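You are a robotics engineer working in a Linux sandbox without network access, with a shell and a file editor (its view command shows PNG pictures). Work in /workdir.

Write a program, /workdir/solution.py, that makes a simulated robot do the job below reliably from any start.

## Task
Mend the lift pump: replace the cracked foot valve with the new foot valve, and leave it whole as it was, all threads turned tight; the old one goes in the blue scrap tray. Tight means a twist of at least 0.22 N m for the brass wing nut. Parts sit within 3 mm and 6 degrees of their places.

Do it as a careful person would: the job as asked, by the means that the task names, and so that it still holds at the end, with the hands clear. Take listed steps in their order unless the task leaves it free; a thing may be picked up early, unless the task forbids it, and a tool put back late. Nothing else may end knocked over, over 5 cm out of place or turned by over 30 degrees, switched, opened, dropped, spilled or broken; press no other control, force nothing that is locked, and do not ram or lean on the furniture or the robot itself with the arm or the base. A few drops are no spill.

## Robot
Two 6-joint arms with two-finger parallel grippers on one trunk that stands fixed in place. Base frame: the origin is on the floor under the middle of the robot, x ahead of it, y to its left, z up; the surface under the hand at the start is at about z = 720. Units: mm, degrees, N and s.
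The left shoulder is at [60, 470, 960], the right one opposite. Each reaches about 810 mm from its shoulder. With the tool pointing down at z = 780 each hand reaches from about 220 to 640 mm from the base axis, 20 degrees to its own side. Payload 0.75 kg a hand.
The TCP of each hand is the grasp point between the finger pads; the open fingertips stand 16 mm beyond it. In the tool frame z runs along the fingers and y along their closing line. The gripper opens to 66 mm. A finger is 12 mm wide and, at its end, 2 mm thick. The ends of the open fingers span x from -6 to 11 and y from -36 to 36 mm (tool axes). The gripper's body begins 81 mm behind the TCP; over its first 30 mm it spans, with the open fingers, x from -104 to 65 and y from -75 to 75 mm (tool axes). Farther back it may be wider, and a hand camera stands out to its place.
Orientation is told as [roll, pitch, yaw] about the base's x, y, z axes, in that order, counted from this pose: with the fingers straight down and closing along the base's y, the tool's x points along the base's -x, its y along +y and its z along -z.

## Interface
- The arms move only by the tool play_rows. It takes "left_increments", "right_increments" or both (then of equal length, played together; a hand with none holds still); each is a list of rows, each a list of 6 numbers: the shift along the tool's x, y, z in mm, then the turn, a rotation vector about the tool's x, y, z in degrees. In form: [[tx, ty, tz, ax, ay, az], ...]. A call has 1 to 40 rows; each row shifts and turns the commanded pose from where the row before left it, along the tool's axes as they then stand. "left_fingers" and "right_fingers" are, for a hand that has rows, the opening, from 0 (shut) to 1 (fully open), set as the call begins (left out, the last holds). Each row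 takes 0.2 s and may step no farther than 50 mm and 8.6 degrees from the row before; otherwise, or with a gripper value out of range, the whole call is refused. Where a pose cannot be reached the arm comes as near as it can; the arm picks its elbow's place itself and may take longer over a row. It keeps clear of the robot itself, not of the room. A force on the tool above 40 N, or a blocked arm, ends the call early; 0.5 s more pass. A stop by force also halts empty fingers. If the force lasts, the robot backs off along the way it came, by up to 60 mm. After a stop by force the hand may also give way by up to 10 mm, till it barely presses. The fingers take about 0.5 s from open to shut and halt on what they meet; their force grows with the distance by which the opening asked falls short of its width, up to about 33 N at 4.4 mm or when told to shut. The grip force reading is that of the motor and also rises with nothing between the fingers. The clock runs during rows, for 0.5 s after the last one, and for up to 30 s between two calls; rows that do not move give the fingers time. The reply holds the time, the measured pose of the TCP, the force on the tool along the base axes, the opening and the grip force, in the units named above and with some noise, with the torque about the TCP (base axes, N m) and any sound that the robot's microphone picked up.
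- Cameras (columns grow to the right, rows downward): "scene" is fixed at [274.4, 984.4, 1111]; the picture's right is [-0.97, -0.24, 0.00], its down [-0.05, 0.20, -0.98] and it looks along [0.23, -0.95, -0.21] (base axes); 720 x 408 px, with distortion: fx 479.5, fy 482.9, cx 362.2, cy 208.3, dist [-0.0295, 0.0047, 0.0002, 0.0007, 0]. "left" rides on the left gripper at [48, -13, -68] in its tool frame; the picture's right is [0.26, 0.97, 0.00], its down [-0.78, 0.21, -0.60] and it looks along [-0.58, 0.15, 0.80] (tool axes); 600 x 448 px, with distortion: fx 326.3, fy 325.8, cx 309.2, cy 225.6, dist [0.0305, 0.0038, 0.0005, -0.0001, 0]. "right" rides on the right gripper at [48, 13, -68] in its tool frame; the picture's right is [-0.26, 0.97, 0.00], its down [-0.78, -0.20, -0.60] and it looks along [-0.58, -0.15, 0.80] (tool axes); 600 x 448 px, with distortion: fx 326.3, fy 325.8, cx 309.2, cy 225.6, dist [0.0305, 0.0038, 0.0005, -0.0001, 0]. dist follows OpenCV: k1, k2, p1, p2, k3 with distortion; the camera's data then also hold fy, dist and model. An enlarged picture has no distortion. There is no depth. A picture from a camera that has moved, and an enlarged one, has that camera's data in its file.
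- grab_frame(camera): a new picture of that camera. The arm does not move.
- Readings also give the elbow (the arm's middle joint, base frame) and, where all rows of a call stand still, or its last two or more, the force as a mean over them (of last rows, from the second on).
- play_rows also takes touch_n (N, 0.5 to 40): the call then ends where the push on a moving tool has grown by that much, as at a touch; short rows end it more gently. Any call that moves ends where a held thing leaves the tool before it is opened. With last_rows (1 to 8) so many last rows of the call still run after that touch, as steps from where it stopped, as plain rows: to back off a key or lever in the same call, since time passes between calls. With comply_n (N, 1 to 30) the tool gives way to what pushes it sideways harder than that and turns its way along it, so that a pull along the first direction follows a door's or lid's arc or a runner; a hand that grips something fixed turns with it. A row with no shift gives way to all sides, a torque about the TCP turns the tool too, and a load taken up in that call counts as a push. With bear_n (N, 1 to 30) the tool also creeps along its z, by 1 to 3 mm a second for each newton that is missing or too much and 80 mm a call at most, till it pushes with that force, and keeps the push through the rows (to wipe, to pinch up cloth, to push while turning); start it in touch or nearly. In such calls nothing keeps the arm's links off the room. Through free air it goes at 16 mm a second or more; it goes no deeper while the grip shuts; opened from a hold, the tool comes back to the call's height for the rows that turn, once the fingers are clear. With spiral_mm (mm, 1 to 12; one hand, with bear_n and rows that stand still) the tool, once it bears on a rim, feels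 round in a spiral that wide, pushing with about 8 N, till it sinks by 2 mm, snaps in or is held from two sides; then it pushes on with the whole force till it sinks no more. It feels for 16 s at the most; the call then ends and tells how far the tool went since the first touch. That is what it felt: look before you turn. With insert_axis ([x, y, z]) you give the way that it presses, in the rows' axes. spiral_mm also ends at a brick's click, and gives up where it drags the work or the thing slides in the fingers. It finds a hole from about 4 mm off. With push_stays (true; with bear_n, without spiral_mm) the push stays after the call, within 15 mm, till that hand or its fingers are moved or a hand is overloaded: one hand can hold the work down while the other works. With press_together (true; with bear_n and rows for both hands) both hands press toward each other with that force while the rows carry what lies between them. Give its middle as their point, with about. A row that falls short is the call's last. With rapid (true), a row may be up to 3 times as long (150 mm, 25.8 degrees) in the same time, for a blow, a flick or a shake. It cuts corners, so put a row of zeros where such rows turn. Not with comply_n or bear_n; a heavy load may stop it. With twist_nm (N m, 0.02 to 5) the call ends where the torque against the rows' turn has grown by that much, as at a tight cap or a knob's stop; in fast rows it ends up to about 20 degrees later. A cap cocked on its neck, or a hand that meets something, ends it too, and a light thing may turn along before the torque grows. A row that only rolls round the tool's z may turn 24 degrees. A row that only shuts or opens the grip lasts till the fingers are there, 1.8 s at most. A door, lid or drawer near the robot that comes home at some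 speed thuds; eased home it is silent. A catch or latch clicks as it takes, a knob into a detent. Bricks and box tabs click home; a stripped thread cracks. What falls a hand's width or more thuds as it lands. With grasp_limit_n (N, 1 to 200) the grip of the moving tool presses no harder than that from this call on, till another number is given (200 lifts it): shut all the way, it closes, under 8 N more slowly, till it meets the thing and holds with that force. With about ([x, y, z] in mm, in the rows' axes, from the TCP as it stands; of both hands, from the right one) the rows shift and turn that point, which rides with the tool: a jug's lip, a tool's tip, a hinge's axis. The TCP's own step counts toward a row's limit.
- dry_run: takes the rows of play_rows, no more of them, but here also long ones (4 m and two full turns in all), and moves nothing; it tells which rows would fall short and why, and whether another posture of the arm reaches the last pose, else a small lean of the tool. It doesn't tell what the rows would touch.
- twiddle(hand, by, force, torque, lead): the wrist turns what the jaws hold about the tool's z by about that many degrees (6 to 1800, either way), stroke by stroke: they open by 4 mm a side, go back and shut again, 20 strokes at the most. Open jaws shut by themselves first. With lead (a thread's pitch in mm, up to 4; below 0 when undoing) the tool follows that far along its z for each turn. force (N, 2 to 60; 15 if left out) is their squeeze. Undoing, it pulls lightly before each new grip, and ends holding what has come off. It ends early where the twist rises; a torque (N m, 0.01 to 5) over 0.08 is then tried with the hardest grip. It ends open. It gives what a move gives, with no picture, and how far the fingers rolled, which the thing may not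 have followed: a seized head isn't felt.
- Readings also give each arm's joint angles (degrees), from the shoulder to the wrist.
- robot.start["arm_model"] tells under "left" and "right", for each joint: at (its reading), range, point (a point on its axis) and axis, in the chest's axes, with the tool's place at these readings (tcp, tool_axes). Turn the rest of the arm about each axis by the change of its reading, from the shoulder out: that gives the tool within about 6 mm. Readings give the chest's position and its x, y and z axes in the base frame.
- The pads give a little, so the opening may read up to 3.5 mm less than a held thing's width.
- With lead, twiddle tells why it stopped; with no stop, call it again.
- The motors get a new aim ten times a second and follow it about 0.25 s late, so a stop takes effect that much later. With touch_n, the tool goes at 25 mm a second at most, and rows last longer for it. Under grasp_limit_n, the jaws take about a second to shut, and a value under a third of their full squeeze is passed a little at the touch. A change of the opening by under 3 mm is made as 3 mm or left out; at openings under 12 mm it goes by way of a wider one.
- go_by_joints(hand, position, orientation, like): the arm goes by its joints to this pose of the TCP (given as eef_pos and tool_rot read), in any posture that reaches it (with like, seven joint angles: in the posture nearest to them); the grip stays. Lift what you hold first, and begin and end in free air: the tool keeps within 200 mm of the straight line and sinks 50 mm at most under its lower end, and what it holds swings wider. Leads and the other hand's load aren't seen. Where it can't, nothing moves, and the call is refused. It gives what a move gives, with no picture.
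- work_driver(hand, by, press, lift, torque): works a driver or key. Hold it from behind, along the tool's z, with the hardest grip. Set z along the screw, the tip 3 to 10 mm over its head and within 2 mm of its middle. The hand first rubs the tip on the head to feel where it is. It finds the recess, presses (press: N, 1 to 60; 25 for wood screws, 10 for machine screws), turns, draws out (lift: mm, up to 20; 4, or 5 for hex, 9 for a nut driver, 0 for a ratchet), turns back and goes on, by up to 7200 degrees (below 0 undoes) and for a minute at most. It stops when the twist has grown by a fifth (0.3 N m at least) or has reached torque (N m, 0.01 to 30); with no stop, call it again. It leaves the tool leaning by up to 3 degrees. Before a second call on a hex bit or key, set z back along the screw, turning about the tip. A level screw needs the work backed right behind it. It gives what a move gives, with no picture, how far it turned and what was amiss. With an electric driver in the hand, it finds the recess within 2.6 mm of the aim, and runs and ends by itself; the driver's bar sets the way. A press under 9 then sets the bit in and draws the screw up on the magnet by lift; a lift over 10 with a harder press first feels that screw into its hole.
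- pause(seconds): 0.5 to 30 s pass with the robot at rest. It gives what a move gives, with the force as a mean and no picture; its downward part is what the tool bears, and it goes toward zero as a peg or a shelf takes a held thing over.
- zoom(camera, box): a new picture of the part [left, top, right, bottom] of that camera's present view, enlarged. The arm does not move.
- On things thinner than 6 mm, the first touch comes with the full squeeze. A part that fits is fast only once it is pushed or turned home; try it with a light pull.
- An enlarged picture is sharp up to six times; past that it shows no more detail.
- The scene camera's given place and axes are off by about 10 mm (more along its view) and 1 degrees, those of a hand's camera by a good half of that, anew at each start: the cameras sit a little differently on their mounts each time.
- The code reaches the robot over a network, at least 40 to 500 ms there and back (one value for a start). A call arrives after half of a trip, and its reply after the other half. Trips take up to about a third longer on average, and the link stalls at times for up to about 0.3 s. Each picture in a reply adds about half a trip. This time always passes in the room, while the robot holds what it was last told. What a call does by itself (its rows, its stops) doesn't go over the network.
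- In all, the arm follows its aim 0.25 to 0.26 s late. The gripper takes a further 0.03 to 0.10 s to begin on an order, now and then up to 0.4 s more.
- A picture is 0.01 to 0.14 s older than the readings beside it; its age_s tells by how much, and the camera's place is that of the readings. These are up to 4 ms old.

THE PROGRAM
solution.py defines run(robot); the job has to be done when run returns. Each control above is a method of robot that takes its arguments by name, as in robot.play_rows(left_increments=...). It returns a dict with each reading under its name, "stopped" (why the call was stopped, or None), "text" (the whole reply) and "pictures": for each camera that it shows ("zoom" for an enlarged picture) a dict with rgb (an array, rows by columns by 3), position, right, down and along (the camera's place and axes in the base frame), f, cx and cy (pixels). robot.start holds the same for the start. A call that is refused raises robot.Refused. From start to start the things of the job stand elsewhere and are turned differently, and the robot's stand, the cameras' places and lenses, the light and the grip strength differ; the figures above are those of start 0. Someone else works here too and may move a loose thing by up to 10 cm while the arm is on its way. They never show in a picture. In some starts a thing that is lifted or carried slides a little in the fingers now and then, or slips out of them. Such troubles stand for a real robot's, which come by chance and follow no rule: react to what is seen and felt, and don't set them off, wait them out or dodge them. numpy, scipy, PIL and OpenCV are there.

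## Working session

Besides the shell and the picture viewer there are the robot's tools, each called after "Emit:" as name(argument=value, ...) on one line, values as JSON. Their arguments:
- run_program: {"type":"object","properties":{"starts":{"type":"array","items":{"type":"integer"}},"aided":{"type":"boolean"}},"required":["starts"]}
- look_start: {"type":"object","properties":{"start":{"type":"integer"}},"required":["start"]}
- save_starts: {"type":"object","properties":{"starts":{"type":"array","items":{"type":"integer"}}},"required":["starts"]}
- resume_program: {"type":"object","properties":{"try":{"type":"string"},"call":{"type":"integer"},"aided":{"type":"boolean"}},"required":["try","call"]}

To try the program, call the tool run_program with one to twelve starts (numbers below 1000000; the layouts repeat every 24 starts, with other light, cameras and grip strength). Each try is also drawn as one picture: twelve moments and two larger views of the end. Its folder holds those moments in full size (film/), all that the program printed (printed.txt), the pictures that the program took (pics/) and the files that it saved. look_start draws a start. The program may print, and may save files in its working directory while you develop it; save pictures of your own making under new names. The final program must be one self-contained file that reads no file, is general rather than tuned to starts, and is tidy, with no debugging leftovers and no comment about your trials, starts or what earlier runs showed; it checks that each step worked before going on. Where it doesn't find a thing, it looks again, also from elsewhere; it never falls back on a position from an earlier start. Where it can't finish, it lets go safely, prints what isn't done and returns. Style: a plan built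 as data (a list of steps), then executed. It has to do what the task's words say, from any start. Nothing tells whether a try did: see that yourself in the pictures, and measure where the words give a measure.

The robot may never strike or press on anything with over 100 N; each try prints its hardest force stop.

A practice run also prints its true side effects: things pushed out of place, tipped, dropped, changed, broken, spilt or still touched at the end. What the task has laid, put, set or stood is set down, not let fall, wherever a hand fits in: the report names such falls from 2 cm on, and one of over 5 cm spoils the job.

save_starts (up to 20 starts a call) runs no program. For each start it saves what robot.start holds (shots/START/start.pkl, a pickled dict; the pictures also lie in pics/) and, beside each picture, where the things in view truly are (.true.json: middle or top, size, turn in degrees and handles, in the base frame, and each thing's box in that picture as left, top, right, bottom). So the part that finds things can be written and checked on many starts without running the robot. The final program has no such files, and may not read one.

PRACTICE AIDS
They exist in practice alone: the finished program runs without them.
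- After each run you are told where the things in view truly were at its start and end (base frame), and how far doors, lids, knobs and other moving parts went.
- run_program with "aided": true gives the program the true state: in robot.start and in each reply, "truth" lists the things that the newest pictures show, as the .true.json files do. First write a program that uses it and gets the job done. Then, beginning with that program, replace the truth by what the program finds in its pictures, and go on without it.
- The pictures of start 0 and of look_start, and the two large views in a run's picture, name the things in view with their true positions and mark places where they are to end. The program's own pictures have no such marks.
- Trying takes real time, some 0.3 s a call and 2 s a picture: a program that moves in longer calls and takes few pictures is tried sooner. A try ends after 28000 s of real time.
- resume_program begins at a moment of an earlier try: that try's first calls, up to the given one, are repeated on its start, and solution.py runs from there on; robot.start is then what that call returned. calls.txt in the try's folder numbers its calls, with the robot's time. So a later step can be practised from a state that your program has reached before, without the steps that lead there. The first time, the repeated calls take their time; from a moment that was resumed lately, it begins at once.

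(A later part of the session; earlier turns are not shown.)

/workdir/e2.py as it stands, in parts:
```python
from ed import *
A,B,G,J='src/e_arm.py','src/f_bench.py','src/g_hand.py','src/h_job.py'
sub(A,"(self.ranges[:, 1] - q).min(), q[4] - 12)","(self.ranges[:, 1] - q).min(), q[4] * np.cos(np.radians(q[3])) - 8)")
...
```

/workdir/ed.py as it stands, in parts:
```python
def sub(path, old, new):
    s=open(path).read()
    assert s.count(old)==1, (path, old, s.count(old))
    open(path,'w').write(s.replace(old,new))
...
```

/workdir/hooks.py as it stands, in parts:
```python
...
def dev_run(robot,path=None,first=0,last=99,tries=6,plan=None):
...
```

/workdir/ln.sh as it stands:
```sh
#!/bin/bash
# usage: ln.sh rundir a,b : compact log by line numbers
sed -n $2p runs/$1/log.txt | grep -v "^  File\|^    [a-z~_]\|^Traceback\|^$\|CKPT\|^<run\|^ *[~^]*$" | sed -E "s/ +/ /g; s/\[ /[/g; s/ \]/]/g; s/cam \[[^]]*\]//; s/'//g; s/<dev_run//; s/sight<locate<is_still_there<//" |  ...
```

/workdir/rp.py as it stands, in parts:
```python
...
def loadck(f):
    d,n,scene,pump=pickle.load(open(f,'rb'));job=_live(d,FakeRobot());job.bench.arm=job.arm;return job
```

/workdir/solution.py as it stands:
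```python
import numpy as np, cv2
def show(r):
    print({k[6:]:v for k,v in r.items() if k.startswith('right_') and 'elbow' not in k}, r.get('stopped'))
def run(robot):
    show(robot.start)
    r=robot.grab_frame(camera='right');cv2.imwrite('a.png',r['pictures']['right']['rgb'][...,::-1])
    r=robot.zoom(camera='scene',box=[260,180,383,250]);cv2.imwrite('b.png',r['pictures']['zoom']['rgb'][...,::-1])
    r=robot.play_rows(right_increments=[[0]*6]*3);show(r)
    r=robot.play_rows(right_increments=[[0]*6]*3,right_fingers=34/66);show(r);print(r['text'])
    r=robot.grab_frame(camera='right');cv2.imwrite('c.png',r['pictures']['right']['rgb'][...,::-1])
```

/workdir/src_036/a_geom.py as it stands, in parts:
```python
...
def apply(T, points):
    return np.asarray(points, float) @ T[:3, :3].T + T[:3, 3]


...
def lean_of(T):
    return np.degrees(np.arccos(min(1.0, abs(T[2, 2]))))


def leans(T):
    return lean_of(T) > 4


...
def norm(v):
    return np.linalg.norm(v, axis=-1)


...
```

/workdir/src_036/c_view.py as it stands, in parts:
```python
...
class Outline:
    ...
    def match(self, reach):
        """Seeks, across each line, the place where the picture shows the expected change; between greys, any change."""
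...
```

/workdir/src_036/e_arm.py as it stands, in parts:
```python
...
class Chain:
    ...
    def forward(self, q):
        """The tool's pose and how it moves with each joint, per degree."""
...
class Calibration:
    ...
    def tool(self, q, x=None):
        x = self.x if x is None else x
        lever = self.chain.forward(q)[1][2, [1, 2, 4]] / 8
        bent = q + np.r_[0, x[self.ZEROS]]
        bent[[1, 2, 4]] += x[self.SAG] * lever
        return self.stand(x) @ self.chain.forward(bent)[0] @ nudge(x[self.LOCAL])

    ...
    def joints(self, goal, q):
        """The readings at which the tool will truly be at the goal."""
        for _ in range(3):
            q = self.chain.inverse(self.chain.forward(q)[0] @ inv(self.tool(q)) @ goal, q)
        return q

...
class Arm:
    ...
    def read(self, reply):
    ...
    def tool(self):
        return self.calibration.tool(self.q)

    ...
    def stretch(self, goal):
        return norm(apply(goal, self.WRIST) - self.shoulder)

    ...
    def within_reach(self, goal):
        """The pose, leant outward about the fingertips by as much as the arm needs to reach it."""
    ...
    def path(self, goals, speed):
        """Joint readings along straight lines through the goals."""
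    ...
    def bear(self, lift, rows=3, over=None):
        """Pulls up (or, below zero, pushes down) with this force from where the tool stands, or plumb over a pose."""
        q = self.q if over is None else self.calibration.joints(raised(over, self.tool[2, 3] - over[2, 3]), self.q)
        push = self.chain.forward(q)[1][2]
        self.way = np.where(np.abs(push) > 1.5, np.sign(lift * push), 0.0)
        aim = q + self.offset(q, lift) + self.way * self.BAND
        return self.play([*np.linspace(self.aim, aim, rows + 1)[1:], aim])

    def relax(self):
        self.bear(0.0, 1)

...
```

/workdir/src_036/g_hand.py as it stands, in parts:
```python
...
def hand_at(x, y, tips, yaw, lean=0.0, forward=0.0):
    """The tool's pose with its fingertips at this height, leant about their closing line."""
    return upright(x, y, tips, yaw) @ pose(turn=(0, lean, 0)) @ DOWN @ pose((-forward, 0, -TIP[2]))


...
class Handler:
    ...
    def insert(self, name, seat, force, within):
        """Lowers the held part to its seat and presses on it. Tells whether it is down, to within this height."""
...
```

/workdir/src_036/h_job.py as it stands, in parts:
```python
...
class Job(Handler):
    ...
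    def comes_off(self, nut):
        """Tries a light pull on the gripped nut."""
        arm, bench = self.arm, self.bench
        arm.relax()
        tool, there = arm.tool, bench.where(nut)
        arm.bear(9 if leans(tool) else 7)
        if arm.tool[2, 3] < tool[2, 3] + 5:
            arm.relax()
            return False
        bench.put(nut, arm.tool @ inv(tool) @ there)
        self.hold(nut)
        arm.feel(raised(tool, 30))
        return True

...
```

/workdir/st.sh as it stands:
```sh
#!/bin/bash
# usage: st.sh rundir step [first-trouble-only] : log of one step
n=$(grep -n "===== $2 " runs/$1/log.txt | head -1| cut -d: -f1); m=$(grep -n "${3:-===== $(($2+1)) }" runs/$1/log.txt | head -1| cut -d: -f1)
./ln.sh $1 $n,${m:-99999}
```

Emit:
resume_program(try="036_start103", call=225)

```text
start 103: the program ran to its end; ended at 481 s after 5 calls; force stops 1, the hardest at 40 N; side effects: none; picture: runs/037_start103/film.png
truly, at the start (base frame, mm): new foot valve middle [416.0, -46.0, 732.0], turned 129.0 degrees; pump barrel middle [539.0, -143.0, 810.0], turned -135.0 degrees; pump head middle [555.0, -159.0, 872.0], turned -135.0 degrees; brass wing nut middle [592.0, -122.0, 884.0], turned -135.0 degrees; brass wing nut middle [518.0, -196.0, 884.0], turned -135.0 degrees; red pump knob middle [555.0, -159.0, 913.0], turned -135.0 degrees; blue scrap tray top [276.0, -332.0, 724.0], turned -135.0 degrees; blue scrap tray middle [276.0, -332.0, 734.0], turned -135.0 degrees
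truly, at the end (base frame, mm): new foot valve middle [416.0, -46.0, 732.0], turned 129.0 degrees; pump barrel middle [539.0, -142.0, 810.0], turned -136.0 degrees; pump plunger middle [556.0, -160.0, 845.0], turned -138.0 degrees; pump head middle [555.0, -160.0, 872.0], turned -135.0 degrees; brass wing nut middle [592.0, -122.0, 891.0], turned 179.0 degrees; brass wing nut middle [518.0, -196.0, 884.0], turned -135.0 degrees; red pump knob middle [380.0, -147.0, 738.0], turned -120.0 degrees; blue scrap tray top [276.0, -332.0, 724.0], turned -135.0 degrees; leaflet middle [793.0, -250.0, 853.0], turned -136.0 degrees; blue scrap tray middle [276.0, -332.0, 734.0], turned -135.0 degrees
{'eef_pos': [593.3, -126.3, 893.1], 'tool_rot': [-3.2, 15.5, -158.2], 'ft_force': [1.6, 0.0, -1.2], 'wrist_torque': [-0.01, -0.04, -0.02], 'grip_width': 16.7, 'grasp_force': 27.9, 'joint angles': [32.7, 55.1, 0.0, 34.5, 0.2, 74.6, -169.6]} None
{'eef_pos': [593.3, -126.3, 893.1], 'tool_rot': [-3.2, 15.5, -158.2], 'ft_force': [0.8, 1.1, -1.4], 'mean force': [1.36, 1.22, -1.71], 'wrist_torque': [-0.07, -0.05, -0.03], 'grip_width': 16.7, 'grasp_force': 27.5, 'joint angles': [32.7, 55.1, 0.0, 34.5, 0.2, 74.6, -169.6]} None
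{'eef_pos': [593.3, -126.3, 893.1], 'tool_rot': [-3.2, 15.5, -158.2], 'ft_force': [1.3, -0.5, 0.6], 'mean force': [0.31, 0.41, 0.13], 'wrist_torque': [0.02, 0.04, -0.01], 'grip_width': 33.8, 'grasp_force': 0.1, 'joint angles': [32.7, 55.1, 0.0, 34.5, 0.2, 74.6, -169.6]} None
clock: 480.1
left_eef_pos: [379.4, 470.7, 1044.1]
left_tool_rot: [-1.4, -0.3, 0.1]
left_ft_force: [1.4, 0.6, 0.5]
left_mean force: [1.82, 0.0, 0.58]
left_wrist_torque: [-0.02, 0.0, -0.01]
left_grip_width: 66.0
left_grasp_force: 0.1
left_joint angles: [-1.0, -7.7, 0.0, 101.8, 1.4, 85.6, -1.0]
left_elbow: [79.1, 469.8, 1264.9]
right_eef_pos: [593.3, -126.3, 893.1]
right_tool_rot: [-3.2, 15.5, -158.2]
right_ft_force: [1.3, -0.5, 0.6]
right_mean force: [0.31, 0.41, 0.13]
right_wrist_torque: [0.02, 0.04, -0.01]
right_grip_width: 33.8
right_grasp_force: 0.1
right_joint angles: [32.7, 55.1, 0.0, 34.5, 0.2, 74.6, -169.6]
right_elbow: [295.9, -319.1, 1083.1]
right joints allow a turn about the tool's z of: [340.0, 0.0]
chest position: [0.1, 0.0, 959.9]
chest axes: [[1.0, 0.0, 0.0], [0.0, 1.0, 0.0], [0.0, 0.0, 1.0]]
stops so far: 1, the hardest at 40 N
```

```bash
cd /workdir && cat > w1.py <<'EOF'
import re,sys,glob
import numpy as np
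for run in sys.argv[1:]:
  for d in sorted(glob.glob(f'runs/{run}_*')):
    try: L=open(d+'/log.txt').read().split('\n')
    except: continue
    out=[];z0=None
    for l in L:
        m=re.match(r'\[(\d+)\] t=\d+ (\S+) tips \[([^\]]*)\].*lean ([\d.]+)',l)
        if not m: continue
        z=float(m[3].split()[2]);who=m[2]
        if who.startswith('bear<relax<comes_off'): z0=z
        elif who.startswith('bear<comes_off'): out.append(f"{'L' if float(m[4])>4 else ''}{z-z0:.1f}")
        elif who.startswith('feel<comes_off'): out.append(f"({z-z0:.0f}) |")
    print(d[5:],' '.join(out))
EOF
python w1.py 033 035
```

```text
033_start16 
033_start20 0.3 0.2 0.3 L9.6 (31) |
033_start21 0.3 0.3 9.8 (30) |
033_start22 0.1 -0.1 0.0 9.9 (32) |
033_start23 -0.1 0.0 -0.1 10.1 (29) | 0.1 0.2 L9.2 (30) |
033_start24 0.1 0.1 -0.1 10.7 (31) | 0.0 0.2 10.1 (30) | 0.1 -0.0
033_start31 L-0.2 L-0.3 L0.0 L0.7 L16.4 (21) | 0.1 0.6 12.1 (32) | L-0.0 -0.0
033_start5 
033_start55 L-0.1 L0.9 L0.0 L-0.1 L-0.0 L-0.1 L13.3 (20) | 0.1 0.3 10.5 (32) | L0.1 1.9
033_start7 L-0.3 L-0.2 L-0.1 L-0.1 L0.1 L-0.1 L15.0 (22) | 0.1 0.0 11.3 (32) | L3.0 0.4
033_start79 L-0.0 L0.3 L-0.2 L-0.1 L-0.3 L-0.4 L18.4 (29) | 0.0 0.0 -0.0 L12.4 (31) |
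035_start40 0.8 0.3 0.1 10.2 (32) | 0.1 0.0 7.8 (31) | 0.2 0.1
035_start41 0.2 0.2 0.2 8.0 (29) | 0.1 0.2 0.2 9.7 (30) | 0.2 1.8
035_start42 0.1 0.2 0.1 7.0 (29) | 0.2 0.2 0.2 10.3 (31) | 0.3 -0.1
035_start43 0.2 0.4 0.1 8.8 (32) | 0.1 0.2 8.0 (30) | 0.1 0.3
035_start44 0.2 0.2 0.2 8.8 (30) | 0.3 0.1 8.1 (30) | 0.3 0.3
035_start45 0.4 0.3 0.3 9.2 (30) | 0.3 0.4 0.2 9.8 (31) | 0.3 0.1
035_start46 0.2 0.3 0.4 9.2 (32) | -0.0 0.0 0.1 11.0 (33) | 0.3 0.3
035_start47 -0.1 0.1 -0.0 9.6 (31) | -0.0 0.0 L-0.1 L0.0 L20.2 (34) | 0.1 1.3
035_start48 0.1 0.1 8.0 (30) | 0.1 -0.1 13.5 (31) | 0.9 0.2
035_start49 0.2 0.1 0.2 7.6 (30) | 0.0 0.1 0.1 9.8 (30) | 0.1 0.0
035_start50 0.3 0.1 0.2 11.0 (33) | 0.2 0.1 0.2 13.6 (32) |
035_start51 0.1 0.3 0.3 7.7 (32) | 0.1 0.2 8.5 (30) | 0.2 -0.0
```

```bash
cd /workdir && cat > /tmp/e.py <<'EOF'
import sys; sys.path.insert(0,'/workdir')
from ed import *
sub('src/h_job.py','''        arm.bear(9 if leans(tool) else 7)
        if arm.tool[2, 3] < tool[2, 3] + 5:
            arm.relax()
            return False
''','''        for rise in (4, 11):
            arm.bear(9 if leans(tool) else 7)
            if arm.tool[2, 3] < tool[2, 3] + rise:
                arm.relax()
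                return False
''')
EOF
cat > plan.py <<'EOF'
def run(robot):
    dev_run(robot,last=5,tries=2)
EOF
./mk.sh
```

```text
(no output)
```

Emit:
run_program(starts=[103,127,151,175], aided=true)

```text
start 103: the program ran to its end; ended at 616 s after 312 calls; force stops 0; side effects: none; picture: runs/038_start103/film.png
truly, at the start (base frame, mm): new foot valve middle [416.0, -46.0, 732.0], turned 129.0 degrees; pump barrel middle [539.0, -143.0, 810.0], turned -135.0 degrees; pump head middle [555.0, -159.0, 872.0], turned -135.0 degrees; brass wing nut middle [592.0, -122.0, 884.0], turned -135.0 degrees; brass wing nut middle [518.0, -196.0, 884.0], turned -135.0 degrees; red pump knob middle [555.0, -159.0, 913.0], turned -135.0 degrees; blue scrap tray top [276.0, -332.0, 724.0], turned -135.0 degrees; blue scrap tray middle [276.0, -332.0, 734.0], turned -135.0 degrees
truly, at the end (base frame, mm): new foot valve middle [416.0, -46.0, 732.0], turned 129.0 degrees; pump barrel middle [539.0, -142.0, 810.0], turned -136.0 degrees; pump plunger middle [555.0, -159.0, 845.0], turned -138.0 degrees; pump head middle [555.0, -159.0, 872.0], turned -136.0 degrees; brass wing nut middle [390.0, -243.0, 733.0], turned -119.0 degrees; brass wing nut middle [518.0, -196.0, 884.0], turned -135.0 degrees; red pump knob middle [378.0, -150.0, 738.0], turned -120.0 degrees; blue scrap tray top [276.0, -332.0, 724.0], turned -135.0 degrees; blue scrap tray middle [276.0, -332.0, 734.0], turned -135.0 degrees; leaflet middle [793.0, -250.0, 853.0], turned -136.0 degrees
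done

start 127: the program ran to its end; ended at 478 s after 261 calls; force stops 0; side effects: none; picture: runs/038_start127/film.png
truly, at the start (base frame, mm): new foot valve middle [416.0, -46.0, 732.0], turned 129.0 degrees; pump barrel middle [539.0, -143.0, 810.0], turned -135.0 degrees; pump head middle [555.0, -159.0, 872.0], turned -135.0 degrees; brass wing nut middle [592.0, -122.0, 884.0], turned -135.0 degrees; brass wing nut middle [518.0, -196.0, 884.0], turned -135.0 degrees; red pump knob middle [555.0, -159.0, 913.0], turned -135.0 degrees; blue scrap tray top [276.0, -332.0, 724.0], turned -135.0 degrees; blue scrap tray middle [276.0, -332.0, 734.0], turned -135.0 degrees
truly, at the end (base frame, mm): new foot valve middle [416.0, -46.0, 732.0], turned 129.0 degrees; pump barrel middle [539.0, -143.0, 810.0], turned -136.0 degrees; pump plunger middle [556.0, -160.0, 845.0], turned -137.0 degrees; pump head middle [556.0, -159.0, 872.0], turned -135.0 degrees; brass wing nut middle [592.0, -122.0, 891.0], turned 19.0 degrees; brass wing nut middle [518.0, -196.0, 884.0], turned -135.0 degrees; red pump knob middle [385.0, -150.0, 738.0], turned -122.0 degrees; blue scrap tray top [276.0, -332.0, 724.0], turned -135.0 degrees; leaflet middle [793.0, -250.0, 853.0], turned -136.0 degrees; blue scrap tray middle [276.0, -332.0, 734.0], turned -135.0 degrees
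trouble 5 the fingers slid off the left nut
trouble 5 a part slipped out of the fingers
failed 5 unscrew the left wing nut

start 151: the program ran to its end; ended at 517 s after 271 calls; force stops 0; side effects: none; picture: runs/038_start151/film.png
truly, at the start (base frame, mm): new foot valve middle [416.0, -46.0, 732.0], turned 129.0 degrees; pump barrel middle [539.0, -143.0, 810.0], turned -135.0 degrees; pump plunger middle [555.0, -159.0, 844.0], turned -135.0 degrees; pump head middle [555.0, -159.0, 872.0], turned -135.0 degrees; brass wing nut middle [592.0, -122.0, 884.0], turned -135.0 degrees; brass wing nut middle [518.0, -196.0, 884.0], turned -135.0 degrees; red pump knob middle [555.0, -159.0, 913.0], turned -135.0 degrees; blue scrap tray middle [276.0, -332.0, 734.0], turned -135.0 degrees
truly, at the end (base frame, mm): new foot valve middle [416.0, -46.0, 732.0], turned 129.0 degrees; pump barrel middle [539.0, -143.0, 810.0], turned -136.0 degrees; pump plunger middle [555.0, -160.0, 845.0], turned -137.0 degrees; pump head middle [555.0, -159.0, 872.0], turned -135.0 degrees; brass wing nut middle [592.0, -122.0, 892.0], turned 180.0 degrees; brass wing nut middle [518.0, -196.0, 884.0], turned -135.0 degrees; red pump knob middle [382.0, -148.0, 738.0], turned -121.0 degrees; leaflet middle [793.0, -250.0, 853.0], turned -136.0 degrees; blue scrap tray middle [276.0, -332.0, 734.0], turned -135.0 degrees
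trouble 5 the joints cannot go that way
trouble 5 the joints cannot go that way
failed 5 unscrew the left wing nut

start 175: the program ran to its end; ended at 568 s after 294 calls; force stops 0; side effects: none; picture: runs/038_start175/film.png
truly, at the start (base frame, mm): new foot valve middle [416.0, -46.0, 732.0], turned 129.0 degrees; pump barrel middle [539.0, -143.0, 810.0], turned -135.0 degrees; pump head middle [555.0, -159.0, 872.0], turned -135.0 degrees; brass wing nut middle [592.0, -122.0, 884.0], turned -135.0 degrees; brass wing nut middle [518.0, -196.0, 884.0], turned -135.0 degrees; red pump knob middle [555.0, -159.0, 913.0], turned -135.0 degrees; blue scrap tray top [276.0, -332.0, 724.0], turned -135.0 degrees; blue scrap tray middle [276.0, -332.0, 734.0], turned -135.0 degrees
truly, at the end (base frame, mm): new foot valve middle [416.0, -46.0, 732.0], turned 129.0 degrees; pump barrel middle [539.0, -143.0, 810.0], turned -137.0 degrees; pump plunger middle [555.0, -160.0, 845.0], turned -138.0 degrees; pump head middle [555.0, -159.0, 872.0], turned -135.0 degrees; brass wing nut middle [386.0, -243.0, 733.0], turned -128.0 degrees; brass wing nut middle [518.0, -196.0, 884.0], turned -135.0 degrees; red pump knob middle [382.0, -147.0, 738.0], turned -117.0 degrees; blue scrap tray middle [276.0, -332.0, 734.0], turned -135.0 degrees; leaflet middle [793.0, -250.0, 853.0], turned -136.0 degrees
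done
```

```bash
cd /workdir && python w1.py 038; W=175 ./st.sh 038_start151 5 "TROUBLE 5" | tail -50; grep -A22 "TROUBLE 5" runs/038_start151/log.txt | grep "File\|TROUBLE" | cut -c1-150
```

```text
038_start103 L1.8 L1.7 L0.1 L0.4 L-0.2 L0.0 L16.3 (26) |
038_start127 L1.1 L2.4 L0.4 L-0.0 L1.6
038_start151 L1.3 L0.2 L-8.9 L1.7
038_start175 L-0.2 L-0.0 L-0.0 L18.8 (18) |
[228] LOOK close_in<grip_nut [left nut, head, base]  {left nut: (84, 76), head: (175, 152), barrel: (0, 0), base: (54, 43)} 0.2s
 left nut [0.02 52.02 157.81 -44.48] tilt 0 [-0.04 0.02]
 truth brass wing nut [0. 52.33] z [158. 183.] yaw -44.0 tilt 0
[229] t=457 feel<close_in<grip_nut tips [1.64 52.05 158.22] yaw 46 q6 -31 lean 16.7  F [-16 -9 -1] Tz -0.06 w 33.7
[230] t=458 touch_up<close_in<grip_nut<unscrew tips [1.68 52.79 160.53] yaw 47 q6 -31 lean 16.9  F [-8 -4 -1] Tz -0.02 w 33.7
[231] t=459 grip<shut_on<grip_nut<unscrew tips [0.66 53.4 160.65] yaw 47 q6 -31 lean 17.0  F [-10 -4 0] Tz -0.1 w 19.0
[232] t=460 bear<turn<unscrew<take_off tips [0.68 53.26 160.55] yaw 47 q6 -31 lean 16.5  F [-10 -6 3] Tz 0.0 w 19.0
[233] t=463 roll<turn<unscrew<take_off tips [0.38 54.08 156.2] yaw -113 q6 170 lean 16.2  F [12 9 8] Tz -0.14 w 16.7
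[234] t=464 bear<relax<comes_off<unscrew tips [0.38 54.25 156.42] yaw -112 q6 170 lean 15.9  F [-14 -8 0] Tz 0.03 w 16.7
[235] t=465 bear<comes_off<unscrew<take_off tips [0.06 54.16 157.75] yaw -112 q6 170 lean 15.4  F [8 4 -5] Tz 0.03 w 16.7
[236] t=466 bear<relax<comes_off<unscrew tips [0.15 54.05 157.86] yaw -112 q6 171 lean 15.0  F [-14 -10 1] Tz 0.02 w 16.7
[237] t=467 bear<relax<back_off<grip_nut tips [0.17 54.08 157.9] yaw -112 q6 170 lean 14.8  F [-13 -9 0] Tz 0.07 w 16.7
[238] t=469 grip<back_off<grip_nut<unscrew tips [-0.05 53.52 157.76] yaw -112 q6 170 lean 14.5  F [-11 -7 -2] Tz 0.01 w 33.7
[239] t=471 move<back_off<grip_nut tips [-0.38 50.41 186.76] yaw -112 q6 171 lean 18.2  F [20 12 1] Tz 0.03 w 33.7
[240] t=479 move<travel<close_in tips [1.5 55.52 212.71] yaw 67 q6 -10 lean 20.8  F [-16 -10 -4] Tz 0.1 w 33.7
[241] LOOK close_in<grip_nut [left nut, head]  {left nut: (80, 67), head: (71, 70), barrel: (0, 0), base: (17, 9)} 0.5s
 left nut [-0.01 52.05 158.5 133.96] tilt 0 [-0.04 -0.02]
 truth brass wing nut [0. 52.33] z [159. 184.] yaw 134.0 tilt 0
[242] t=481 move<travel<close_in tips [1.79 51.16 206.1] yaw 46 q6 -33 lean 19.7  F [-13 -9 -3] Tz 0.07 w 33.7
[243] LOOK close_in<grip_nut [left nut, head, base]  {left nut: (86, 67), head: (165, 138), barrel: (0, 0), base: (38, 28)} 0.7s
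 left nut [0. 52.06 158.49 133.81] tilt 0 [-0.05 -0.01]
 truth brass wing nut [0. 52.33] z [159. 184.] yaw 134.0 tilt 0
[244] t=485 settle<adjust<close_in tips [2.67 55.49 190.55] yaw 45 q6 -33 lean 19.3  F [-14 -8 -1] Tz 0.07 w 33.7
[245] t=488 settle<adjust<close_in tips [1.93 55.04 185.49] yaw 45 q6 -33 lean 18.8  F [-5 -2 2] Tz 0.09 w 33.7
[246] LOOK close_in<grip_nut [left nut, head, base]  {left nut: (86, 80), head: (176, 147), barrel: (0, 0), base: (54, 42)} 0.3s
 left nut [-0. 52.06 158.44 134.15] tilt 0 [-0.05 0.03]
 truth brass wing nut [0. 52.33] z [159. 184.] yaw 134.0 tilt 0
[247] t=490 feel<close_in<grip_nut tips [2.17 51.99 158.59] yaw 45 q6 -32 lean 16.7  F [1 1 3] Tz -0.08 w 33.7
[248] t=491 touch_up<close_in<grip_nut<unscrew tips [1.65 52.75 160.39] yaw 45 q6 -32 lean 16.9  F [3 2 1] Tz -0.15 w 33.7
[249] t=492 touch_up<close_in<grip_nut<unscrew tips [1.83 55.32 162.02] yaw 46 q6 -32 lean 17.5  F [2 2 0] Tz -0.11 w 33.7
[250] t=493 grip<shut_on<grip_nut<unscrew tips [2.22 54.59 161.89] yaw 46 q6 -32 lean 17.4  F [15 10 5] Tz -0.09 w 19.0
[251] t=494 bear<turn<unscrew<take_off tips [2.23 54.45 162.] yaw 46 q6 -32 lean 16.9  F [-9 -7 3] Tz 0.04 w 19.0
[252] t=496 roll<turn<unscrew<take_off tips [0.99 52.99 157.13] yaw 170 q6 93 lean 16.1  F [13 8 9] Tz -0.12 w 18.0
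[253] t=497 bear<relax<comes_off<unscrew tips [0.84 53.08 157.23] yaw 171 q6 94 lean 15.6  F [-13 -8 -1] Tz 0.05 w 18.0
[254] t=499 bear<comes_off<unscrew<take_off tips [0.59 53.45 157.47] yaw 171 q6 94 lean 15.0  F [2 0 -10] Tz 0.04 w 18.0
[255] t=500 bear<relax<comes_off<unscrew tips [0.91 53.52 157.52] yaw 171 q6 94 lean 14.3  F [-12 -8 0] Tz -0.01 w 18.0
[256] t=501 bear<turn<unscrew<take_off tips [-5.26 52.53 156.5] yaw 171 q6 94 lean 13.1  F [2 2 10] Tz -0.02 w 17.7
[257] t=502 roll<turn<unscrew<take_off tips [-5.6 52.97 155.96] yaw -144 q6 138 lean 13.2  F [-2 1 8] Tz -0.17 w 17.0
 [258] play_rows: right hand out of reach, approached as far as the arm can: row 1 (row 1: the arm is stretched; short by 9.0 mm and 0.0 degrees)
[258] t=503 bear<relax<comes_off<unscrew tips [0.44 53.31 163.82] yaw -144 q6 138 lean 14.0  F [-1 -1 6] Tz -0.05 w 17.0
[259] t=504 bear<comes_off<unscrew<take_off tips [-0.71 48.93 154.87] yaw -144 q6 138 lean 12.3  F [-6 -4 -16] Tz -0.06 w 17.0
[260] t=505 bear<relax<comes_off<unscrew tips [-0.91 48.94 151.13] yaw -144 q6 138 lean 12.1  F [1 2 0] Tz -0.07 w 17.0
[261] t=506 bear<turn<unscrew<take_off tips [-5.18 52.24 155.88] yaw -143 q6 138 lean 13.0  F [4 2 12] Tz -0.1 w 17.0
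[262] t=508 roll<turn<unscrew<take_off tips [-3.1 49.55 151.73] yaw -112 q6 171 lean 12.2  F [1 2 11] Tz -0.12 w 16.7
[263] t=508 bear<relax<comes_off<unscrew tips [0.92 56.55 172.82] yaw -112 q6 171 lean 15.4  F [3 2 10] Tz -0.05 w 16.7
[264] t=510 bear<comes_off<unscrew<take_off tips [0.71 57.06 174.55] yaw -112 q6 171 lean 15.6  F [0 2 -11] Tz -0.11 w 16.7
[265] t=511 bear<relax<comes_off<unscrew tips [-0.28 51.62 157.99] yaw -112 q6 171 lean 13.2  F [2 2 -4] Tz -0.09 w 16.7
[266] t=512 bear<relax<back_off<grip_nut tips [-5.17 51.31 155.19] yaw -111 q6 171 lean 12.7  F [8 8 0] Tz -0.14 w 16.7
[267] t=514 grip<back_off<grip_nut<unscrew tips [-6.32 49.46 158.72] yaw -111 q6 171 lean 12.4  F [4 3 4] Tz -0.03 w 33.7
TROUBLE 5 Trouble(the joints cannot go that way)
TROUBLE 5 Trouble('the joints cannot go that way')
  File "solution.py", line 2084, in dev_run
  File "solution.py", line 1579, in take_off
  File "solution.py", line 1699, in unscrew
  File "solution.py", line 1638, in grip_nut
  File "solution.py", line 1441, in back_off
  File "solution.py", line 842, in move
  File "solution.py", line 817, in path
TROUBLE 5 Trouble('the joints cannot go that way')
  File "solution.py", line 2083, in dev_run
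  File "solution.py", line 1499, in recover
  File "solution.py", line 1441, in back_off
  File "solution.py", line 842, in move
  File "solution.py", line 817, in path
```

```bash
cd /workdir && LAG=1 W=175 ./st.sh 038_start151 5 "TROUBLE 5" | grep -v "LOOK\|truth\|^ left" | tail -22 | sed 's/<unscrew//; s/<take_off//'; echo; LAG=1 W=175 ./st.sh 038_start127 5 "failed" | grep -v "LOOK\|^ left\|settle\|travel" | tail -62 | sed 's/<unscrew//; s/<take_off//'
```

```text
[248] t=491 touch_up<close_in<grip_nut tips [1.65 52.75 160.39] yaw 45 q6 -32 lean 16.9 lag [-0.06 -1.78 1.89 0.22 -0.96 -0.23] F [3 2 1] Tz -0.15 w 33.7
[249] t=492 touch_up<close_in<grip_nut tips [1.83 55.32 162.02] yaw 46 q6 -32 lean 17.5 lag [-0.08 -1.9 2. 0.14 -0.73 -0.26] F [2 2 0] Tz -0.11 w 33.7
[250] t=493 grip<shut_on<grip_nut tips [2.22 54.59 161.89] yaw 46 q6 -32 lean 17.4 lag [-0.06 -1.75 1.69 0.22 -0.66 -0.33] F [15 10 5] Tz -0.09 w 19.0
[251] t=494 bear<turn tips [2.23 54.45 162.] yaw 46 q6 -32 lean 16.9 lag [0.1 -0.57 2.79 0.48 -0.22 -0.41] F [-9 -7 3] Tz 0.04 w 19.0
[252] t=496 roll<turn tips [0.99 52.99 157.13] yaw 170 q6 93 lean 16.1 lag [0.13 -0.86 2.56 0.17 -0.4 0.28] F [13 8 9] Tz -0.12 w 18.0
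[253] t=497 bear<relax<comes_off tips [0.84 53.08 157.23] yaw 171 q6 94 lean 15.6 lag [0.21 -1.85 2.29 0.11 -0.58 -0.8] F [-13 -8 -1] Tz 0.05 w 18.0
[254] t=499 bear<comes_off tips [0.59 53.45 157.47] yaw 171 q6 94 lean 15.0 lag [0.17 -4.31 2.05 0.29 -1.88 -0.4] F [2 0 -10] Tz 0.04 w 18.0
[255] t=500 bear<relax<comes_off tips [0.91 53.52 157.52] yaw 171 q6 94 lean 14.3 lag [0.19 -3.17 4.96 0.31 -2.12 -0.39] F [-12 -8 0] Tz -0.01 w 18.0
[256] t=501 bear<turn tips [-5.26 52.53 156.5] yaw 171 q6 94 lean 13.1 lag [-0.33 -2.81 7.17 0.18 -3.04 -0.34] F [2 2 10] Tz -0.02 w 17.7
[257] t=502 roll<turn tips [-5.6 52.97 155.96] yaw -144 q6 138 lean 13.2 lag [-0.35 -2.96 7.36 0.17 -3.01 -0.01] F [-2 1 8] Tz -0.17 w 17.0
 [258] play_rows: right hand out of reach, approached as far as the arm can: row 1 (row 1: the arm is stretched; short by 9.0 mm and 0.0 degrees)
[258] t=503 bear<relax<comes_off tips [0.44 53.31 163.82] yaw -144 q6 138 lean 14.0 lag [0.64 -1.18 2.3 0.43 0.06 -0.51] F [-1 -1 6] Tz -0.05 w 17.0
[259] t=504 bear<comes_off tips [-0.71 48.93 154.87] yaw -144 q6 138 lean 12.3 lag [0.22 -2.78 -2.54 0.11 0.23 -0.51] F [-6 -4 -16] Tz -0.06 w 17.0
[260] t=505 bear<relax<comes_off tips [-0.91 48.94 151.13] yaw -144 q6 138 lean 12.1 lag [0.18 -1.23 0.3 0.19 1.1 -0.42] F [1 2 0] Tz -0.07 w 17.0
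[261] t=506 bear<turn tips [-5.18 52.24 155.88] yaw -143 q6 138 lean 13.0 lag [-0.24 0.58 1.17 0.21 1.54 -0.31] F [4 2 12] Tz -0.1 w 17.0
[262] t=508 roll<turn tips [-3.1 49.55 151.73] yaw -112 q6 171 lean 12.2 lag [0.03 -0.24 2.14 0.08 0.61 -0.11] F [1 2 11] Tz -0.12 w 16.7
[263] t=508 bear<relax<comes_off tips [0.92 56.55 172.82] yaw -112 q6 171 lean 15.4 lag [0.41 0.57 0.93 0.23 2.07 -0.5] F [3 2 10] Tz -0.05 w 16.7
[264] t=510 bear<comes_off tips [0.71 57.06 174.55] yaw -112 q6 171 lean 15.6 lag [0.23 -2.45 -1.47 0.04 0.61 -0.41] F [0 2 -11] Tz -0.11 w 16.7
[265] t=511 bear<relax<comes_off tips [-0.28 51.62 157.99] yaw -112 q6 171 lean 13.2 lag [0.21 -2.7 1.18 0.19 -0.47 -0.4] F [2 2 -4] Tz -0.09 w 16.7
[266] t=512 bear<relax<back_off<grip_nut tips [-5.17 51.31 155.19] yaw -111 q6 171 lean 12.7 lag [-0.19 -1.41 0.91 0.1 0.41 -0.39] F [8 8 0] Tz -0.14 w 16.7
[267] t=514 grip<back_off<grip_nut tips [-6.32 49.46 158.72] yaw -111 q6 171 lean 12.4 lag [-0.22 -1.39 1.61 -0.02 -0.62 -0.41] F [4 3 4] Tz -0.03 w 33.7
TROUBLE 5 Trouble(the joints cannot go that way)

[190] t=360 touch_up<close_in<grip_nut tips [2.97 53.6 160.28] yaw 46 q6 -32 lean 17.4 lag [0.23 -1.2 1.61 0.35 -0.56 -0.35] F [6 3 2] Tz 0.07 w 33.7
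[191] t=362 grip<shut_on<grip_nut tips [1.68 54.18 160.61] yaw 46 q6 -32 lean 17.5 lag [0.07 -1.19 1.64 0.47 -0.51 -0.36] F [-3 -3 1] Tz 0.02 w 19.3
[192] t=363 bear<turn tips [1.72 54.14 160.57] yaw 46 q6 -32 lean 17.4 lag [0.15 -0.24 1.88 0.47 0.07 -0.16] F [-6 -5 4] Tz 0.04 w 19.2
[193] t=365 roll<turn tips [0.29 53.86 155.46] yaw -112 q6 170 lean 16.7 lag [0.04 -0.93 2.34 0.43 -0.29 0.43] F [4 3 5] Tz -0.11 w 16.7
[194] t=366 bear<relax<back_off<grip_nut tips [0.27 53.99 155.55] yaw -112 q6 171 lean 16.4 lag [0.21 -1.6 1.6 0.28 -0.52 -0.56] F [-15 -8 0] Tz 0.04 w 16.7
[195] t=368 grip<back_off<grip_nut tips [0.02 53.98 155.53] yaw -112 q6 171 lean 16.4 lag [0.21 -1.55 1.49 0.23 -0.46 -0.56] F [1 1 -1] Tz -0.05 w 33.7
[196] t=369 move<back_off<grip_nut tips [0.04 50.76 184.09] yaw -112 q6 171 lean 18.1 lag [0.25 -2.38 1.42 0.37 -0.63 -0.27] F [18 10 0] Tz 0.08 w 33.7
 truth brass wing nut [0. 52.33] z [157. 182.] yaw 135.0 tilt 0
 truth brass wing nut [0. 52.33] z [157. 182.] yaw 135.0 tilt 0
 truth brass wing nut [0. 52.33] z [157. 182.] yaw 135.0 tilt 0
[204] t=387 feel<close_in<grip_nut tips [2.55 52.31 158.16] yaw 45 q6 -32 lean 17.0 lag [-0.12 -0.73 1.38 0.22 -0.78 -0.69] F [-11 -7 2] Tz 0.02 w 33.6
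[205] t=388 touch_up<close_in<grip_nut tips [2.95 52.83 160.58] yaw 45 q6 -32 lean 17.1 lag [-0.04 -1.68 1.81 0.34 -1.5 -0.58] F [-13 -8 -4] Tz 0.11 w 33.7
[206] t=390 grip<shut_on<grip_nut tips [1.16 53.83 161.19] yaw 45 q6 -32 lean 17.3 lag [-0.22 -1.61 1.74 0.36 -1.3 -0.47] F [-2 -1 0] Tz 0.09 w 19.2
[207] t=391 bear<turn tips [1.26 53.65 161.2] yaw 45 q6 -32 lean 17.3 lag [0.15 0.23 1.03 0.33 0.47 -0.5] F [-6 -3 3] Tz -0.05 w 19.2
[208] t=393 roll<turn tips [0.73 55.08 155.97] yaw -113 q6 170 lean 16.8 lag [0.1 -0.92 2.33 0.31 -0.02 0.31] F [11 8 5] Tz -0.11 w 16.7
[209] t=394 bear<relax<comes_off tips [0.59 55.26 156.] yaw -113 q6 170 lean 16.5 lag [0.11 -1.66 1.79 0.41 -0.89 -0.6] F [7 4 0] Tz 0.1 w 16.7
[210] t=396 bear<comes_off tips [0.54 55.32 157.13] yaw -113 q6 170 lean 16.1 lag [0.12 -3.72 0.91 0.49 -1.98 -0.5] F [-11 -8 -16] Tz 0.02 w 16.7
[211] t=397 bear<relax<comes_off tips [0.61 55.2 157.18] yaw -113 q6 170 lean 15.9 lag [0.17 -1.36 1.2 0.29 -0.47 -0.5] F [-17 -10 1] Tz 0.04 w 16.7
[212] t=398 bear<relax<back_off<grip_nut tips [0.61 55.09 157.17] yaw -113 q6 170 lean 15.9 lag [0.16 -0.97 0.39 0.3 0.12 -0.5] F [-16 -10 0] Tz 0.0 w 16.7
[213] t=399 grip<back_off<grip_nut tips [0.4 55.01 157.18] yaw -113 q6 170 lean 15.9 lag [0.15 -0.87 0.19 0.29 0.23 -0.5] F [-1 -1 -1] Tz -0.03 w 33.7
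[214] t=401 move<back_off<grip_nut tips [-0.08 52.64 185.95] yaw -112 q6 170 lean 18.6 lag [0.19 -2.39 1.55 0.19 -0.79 -0.54] F [20 13 1] Tz -0.02 w 33.7
 truth brass wing nut [0. 52.33] z [158. 183.] yaw -46.0 tilt 0
 truth brass wing nut [0. 52.33] z [158. 183.] yaw -46.0 tilt 0
 truth brass wing nut [0. 52.33] z [158. 183.] yaw -46.0 tilt 0
[222] t=419 feel<close_in<grip_nut tips [1.67 53.4 161.] yaw 45 q6 -33 lean 17.5 lag [-0.02 -0.39 1.11 0.12 -0.55 -0.47] F [0 1 3] Tz -0.09 w 33.7
[223] t=421 grip<shut_on<grip_nut tips [0.69 53.53 159.85] yaw 45 q6 -33 lean 17.3 lag [-0.08 -0.66 1.46 0.03 -0.81 -0.48] F [-13 -8 0] Tz 0.04 w 19.2
[224] t=422 bear<turn tips [0.68 53.42 159.72] yaw 45 q6 -33 lean 17.0 lag [0.21 -0.14 1.82 0.37 -0.31 -0.62] F [-4 -3 4] Tz 0.01 w 19.0
[225] t=424 roll<turn tips [0.41 54.59 155.89] yaw -113 q6 170 lean 16.6 lag [0.19 -1.07 2.95 0.32 -0.86 0.39] F [-1 1 3] Tz -0.16 w 16.7
[226] t=425 bear<relax<comes_off tips [0.47 54.66 155.69] yaw -113 q6 170 lean 16.1 lag [0.31 -1.78 2.07 0.13 -1.25 -0.83] F [9 5 2] Tz 0.03 w 16.7
[227] t=426 bear<comes_off tips [0.36 54.84 158.08] yaw -113 q6 170 lean 15.9 lag [0.24 -3.39 0.55 0.41 -1.86 -0.61] F [-22 -15 -18] Tz 0.04 w 16.8
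[228] t=428 bear<relax<comes_off tips [0.39 54.49 158.1] yaw -113 q6 170 lean 15.6 lag [0.25 -1.51 1.57 0.31 -0.96 -0.65] F [-16 -10 -4] Tz 0.09 w 16.7
[229] t=428 bear<relax<back_off<grip_nut tips [0.49 54.58 158.15] yaw -113 q6 170 lean 15.2 lag [0.25 -1.84 2.23 0.33 -1.26 -0.61] F [-15 -10 -5] Tz 0.01 w 16.7
[230] t=431 grip<back_off<grip_nut tips [0.06 54.29 158.05] yaw -113 q6 170 lean 15.2 lag [0.23 -1.78 2.1 0.29 -1.28 -0.61] F [-5 -4 -1] Tz -0.02 w 33.7
[231] t=432 move<back_off<grip_nut tips [0.15 51.75 186.66] yaw -112 q6 170 lean 18.6 lag [0.33 -2.15 1.11 0.21 -0.6 -0.73] F [14 10 -1] Tz 0.04 w 33.7
 truth brass wing nut [0. 52.33] z [159. 184.] yaw 134.0 tilt 0
 truth brass wing nut [0. 52.33] z [159. 184.] yaw 134.0 tilt 0
 truth brass wing nut [0. 52.33] z [159. 184.] yaw 134.0 tilt 0
[239] t=450 feel<close_in<grip_nut tips [2.03 50.97 158.15] yaw 45 q6 -33 lean 16.6 lag [-0.04 -0.92 1.69 0.19 -1.36 -0.] F [-9 -6 0] Tz -0.08 w 33.7
[240] t=451 touch_up<close_in<grip_nut tips [2.61 53.07 162.24] yaw 45 q6 -32 lean 17.2 lag [0. -1.75 2.09 0.22 -1.74 -0.32] F [-7 -5 -2] Tz -0.09 w 33.7
[241] t=453 grip<shut_on<grip_nut tips [1.62 53.78 162.45] yaw 46 q6 -32 lean 17.3 lag [-0.08 -1.73 2.06 0.16 -1.58 -0.41] F [-3 -2 0] Tz -0.08 w 19.2
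[242] t=454 bear<turn tips [1.66 53.46 162.55] yaw 46 q6 -32 lean 17.2 lag [0.21 0.18 1.21 0.41 0.3 -0.52] F [-6 -3 3] Tz 0.03 w 19.2
[243] t=455 roll<turn tips [1.73 52.09 158.67] yaw 151 q6 75 lean 16.3 lag [0.31 -0.54 2.03 0.2 -0.66 0.42] F [3 2 4] Tz -0.11 w 18.3
[244] t=456 bear<relax<comes_off tips [1.81 52.16 158.41] yaw 151 q6 75 lean 15.9 lag [0.27 -1.77 2.03 0.27 -1.04 -0.73] F [13 7 4] Tz 0.13 w 18.3
[245] t=458 bear<comes_off tips [1.71 52.55 158.84] yaw 151 q6 75 lean 15.7 lag [0.3 -3.61 0.62 0.21 -1.59 -0.34] F [-21 -14 -21] Tz 0.13 w 18.2
[246] t=459 bear<relax<comes_off tips [1.79 52.22 158.78] yaw 151 q6 75 lean 15.4 lag [0.26 -1.45 1.43 0.3 -0.67 -0.47] F [-8 -5 1] Tz 0.06 w 18.2
[247] t=460 bear<turn tips [1.88 52.11 158.6] yaw 151 q6 75 lean 15.0 lag [0.27 -0.73 3. 0.25 -0.93 -0.51] F [-7 -6 4] Tz 0.09 w 18.2
[248] t=461 roll<turn tips [1.97 53.59 157.66] yaw -164 q6 119 lean 15.2 lag [0.23 -1.01 3.31 0.34 -0.71 0.49] F [0 0 2] Tz -0.13 w 17.9
[249] t=462 bear<relax<comes_off tips [1.9 54.26 157.95] yaw -163 q6 119 lean 14.7 lag [0.24 -3.06 4.72 0.28 -2.57 -0.66] F [-13 -7 1] Tz 0.14 w 17.8
[250] t=463 bear<comes_off tips [-3.58 54.65 157.92] yaw -163 q6 119 lean 14.1 lag [-0.22 -4.53 2.46 0.34 -2.79 -0.44] F [-18 -10 -13] Tz 0.03 w 17.6
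[251] t=464 bear<relax<comes_off tips [-3.36 53.33 157.59] yaw -163 q6 119 lean 13.5 lag [0.3 -2.74 4.03 0.29 -2.28 -0.52] F [-8 -5 0] Tz -0.04 w 17.6
[252] t=465 bear<turn tips [-3.15 52.66 157.37] yaw -163 q6 119 lean 13.3 lag [0.24 -0.54 2.61 0.39 -0.6 -0.56] F [0 0 4] Tz 0.05 w 17.6
 [253] play_rows: right hand out of reach, approached as far as the arm can: row 1 (row 1: the arm is stretched; short by 2.0 mm and 22.0 degrees)
[253] t=466 roll<turn tips [-3.15 52.66 157.37] yaw -163 q6 119 lean 13.3 lag [0.24 -0.54 2.61 0.39 -0.6 44.44] F [0 -1 4] Tz 0.06 w 17.6
[254] t=468 bear<relax<comes_off tips [-2.55 50.86 156.79] yaw 152 q6 74 lean 13.0 lag [-0.01 -0.98 0.41 1.29 -0.27 43.98] F [4 4 0] Tz 0.15 w 17.8
 [255] play_rows: right hand out of reach, approached as far as the arm can: row 5 (row 5: the arm is stretched; short by 4.0 mm and 4.0 degrees)
[255] t=469 bear<comes_off tips [1.35 46.8 158.34] yaw 118 q6 41 lean 12.7 lag [0.1 -2.53 -1.24 1.89 -1.11 32.66] F [-3 -2 -16] Tz 0.16 w 17.8
[256] t=471 bear<relax<comes_off tips [-0.89 42.27 157.67] yaw 85 q6 8 lean 11.3 lag [0.28 -1.73 2.06 -0.15 -2.04 32.87] F [1 0 0] Tz 0.09 w 16.2
[257] t=473 bear<turn tips [-11.81 38.94 155.29] yaw 52 q6 -26 lean 9.4 lag [0.06 0.23 0.84 -1.74 -0.93 33.05] F [0 1 10] Tz 0.17 w 3.6
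TROUBLE 5 Trouble(the fingers slid off the left nut)
[259] t=475 bear<relax<back_off<recover tips [-18.6 40.85 151.73] yaw 20 q6 -59 lean 9.2 lag [0.11 -1.6 1.05 -1.13 0.13 32.38] F [3 3 1] Tz 0.37 w 2.5
 [260] play_rows: stopped in row 9 (right hand): the held thing left the tool; the commanded pose is now the measured one
TROUBLE 5 Slip(a part slipped out of the fingers)
```

```bash
cd /workdir && cat rp.py; cat > /tmp/a.py <<'EOF'
import sys; sys.path.insert(0,'/workdir')
from rp import *
for s in (103,127,151,175):
    job=loadck(f'/workdir/runs/038_start{s}/ck_5.pkl');a=job.arm
    print(a.chain.ranges.T, a.shoulder, a.calibration.x[6:14], a.droop)
    for q3 in (60,50,45,40,35,30,25,20,15,10):
        q=np.array([32,55,q3,0,75,0.]);print(q3,round(a.stretch(a.calibration.tool(q)),1),round(norm(apply(a.chain.forward(q)[0],a.WRIST)-a.chain.points[1]),1),end=' | ')
    print()
    for R in (592,585,578,570):
        a.REACH=R
        T=a.within_reach(hand_at(0,52,162,45,0,3));print(R,round(lean_of(T),1),a.calibration.joints(T,np.array([32,55,45,0,75,0.])))
EOF
python /tmp/a.py
```

```text
# offline replay helpers
import sys,glob,pickle
src=open('/workdir/solution.py').read();exec(src)
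RECORD=False
class FakeRobot:
    n=0;truth={};pump=None
def load(f):
    r=pickle.load(open(f,'rb'));rob=FakeRobot();b=_live(r['bench'],rob);b.arm=_live(r['arm'],rob);rob.truth=r['truth'];rob.pump=r['pump']
    if not hasattr(b.arm.chain,'ranges'): b.arm.chain.ranges=np.array([[-175,175],[-104,70],[2,178],[-175,175],[-105,126],[-175,175.]])
    if not hasattr(b.arm.chain,'signs'): b.arm.chain.signs=np.ones(6)
    v=object.__new__(View);v.focal,v.centre=r['focal'],r['centre'];v.rgb=cv2.imdecode(r['png'],1);v.size=np.array(v.rgb.shape[1::-1])
    v.image=cv2.GaussianBlur(v.rgb.astype(np.float32),(0,0),.6);v.maps=paint_maps(v.image)
    j=Job(b.arm);j.bench=b;r['loose']={k:globals()[s] if isinstance(s,str) else s for k,s in r['loose'].items()}
    return j,(v,r['q']),r
Bench.look=_look;Bench.fit=_fit
def loadck(f):
    d,n,scene,pump=pickle.load(open(f,'rb'));job=_live(d,FakeRobot());job.bench.arm=job.arm;return job
[[-175. -104.    2. -175. -105. -175.]
 [ 175.   70.  178.  175.  126.  175.]] [-135.66 -574.99  241.75] [ 0.8  -0.55 -1.18 -0.94 -0.84  0.16  0.25  0.01] [-0.08 -0.89  0.33  0.24 -0.05  0.05]
60 553.2 551.8 | 50 572.7 571.4 | 45 580.8 579.7 | 40 587.7 586.8 | 35 593.6 592.8 | 30 598.3 597.6 | 25 601.9 601.4 | 20 604.3 603.9 | 15 605.5 605.4 | 10 605.7 605.7 | 
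592 17.7 [ 32.3   53.77  36.26   1.18  73.49 -31.85]
585 19.6 [ 32.3   51.04  41.91   1.17  68.7  -31.85]
578 21.4 [ 32.3   48.77  46.67   1.17  64.33 -31.85]
570 23.6 [ 32.31  46.55  51.44   1.17  59.65 -31.85]
[[-175. -104.    2. -175. -105. -175.]
 [ 175.   70.  178.  175.  126.  175.]] [-135.53 -575.19  241.18] [ 0.64 -0.55 -1.23 -1.02 -0.96  0.08  0.15 -0.15] [ 0.12 -1.    0.43  0.43 -0.04 -0.08]
60 552.7 551.8 | 50 572.1 571.5 | 45 580.2 579.7 | 40 587.2 586.8 | 35 593.1 592.8 | 30 597.8 597.6 | 25 601.4 601.4 | 20 603.9 604.0 | 15 605.2 605.4 | 10 605.3 605.7 | 
592 17.8 [ 32.23  54.06  35.73   1.3   73.85 -31.72]
585 19.6 [ 32.23  51.28  41.47   1.3   69.02 -31.71]
578 21.5 [ 32.24  48.99  46.28   1.3   64.62 -31.71]
570 23.7 [ 32.24  46.75  51.08   1.3   59.91 -31.71]
[[-175. -104.    2. -175. -105. -175.]
 [ 175.   70.  178.  175.  126.  175.]] [-134.63 -575.85  242.93] [ 0.7  -0.51 -1.15 -1.06 -0.86  0.1   0.25 -0.07] [-0.01 -0.49  0.05  0.5  -0.   -0.09]
60 553.0 551.7 | 50 572.5 571.4 | 45 580.6 579.6 | 40 587.5 586.7 | 35 593.4 592.7 | 30 598.1 597.6 | 25 601.7 601.3 | 20 604.1 603.9 | 15 605.4 605.3 | 10 605.5 605.6 | 
592 17.8 [ 32.34  54.1   35.79   1.03  73.65 -32.05]
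585 19.7 [ 32.34  51.33  41.52   1.02  68.82 -32.07]
578 21.5 [ 32.34  49.04  46.33   1.01  64.43 -32.08]
570 23.7 [ 32.34  46.8   51.13   1.    59.72 -32.09]
[[-175. -104.    2. -175. -105. -175.]
 [ 175.   70.  178.  175.  126.  175.]] [-135.01 -575.78  244.09] [ 0.7  -0.49 -1.16 -1.09 -0.92  0.11  0.23 -0.05] [-0.04 -0.88  0.54  0.18 -0.17  0.16]
60 553.0 551.8 | 50 572.4 571.5 | 45 580.5 579.7 | 40 587.5 586.9 | 35 593.4 592.8 | 30 598.1 597.7 | 25 601.7 601.4 | 20 604.2 604.0 | 15 605.4 605.5 | 10 605.6 605.8 | 
592 17.7 [ 32.24  53.92  36.21   1.31  73.33 -31.82]
585 19.6 [ 32.24  51.19  41.86   1.31  68.55 -31.81]
578 21.5 [ 32.24  48.93  46.62   1.32  64.18 -31.8 ]
570 23.6 [ 32.24  46.71  51.37   1.32  59.48 -31.79]
```

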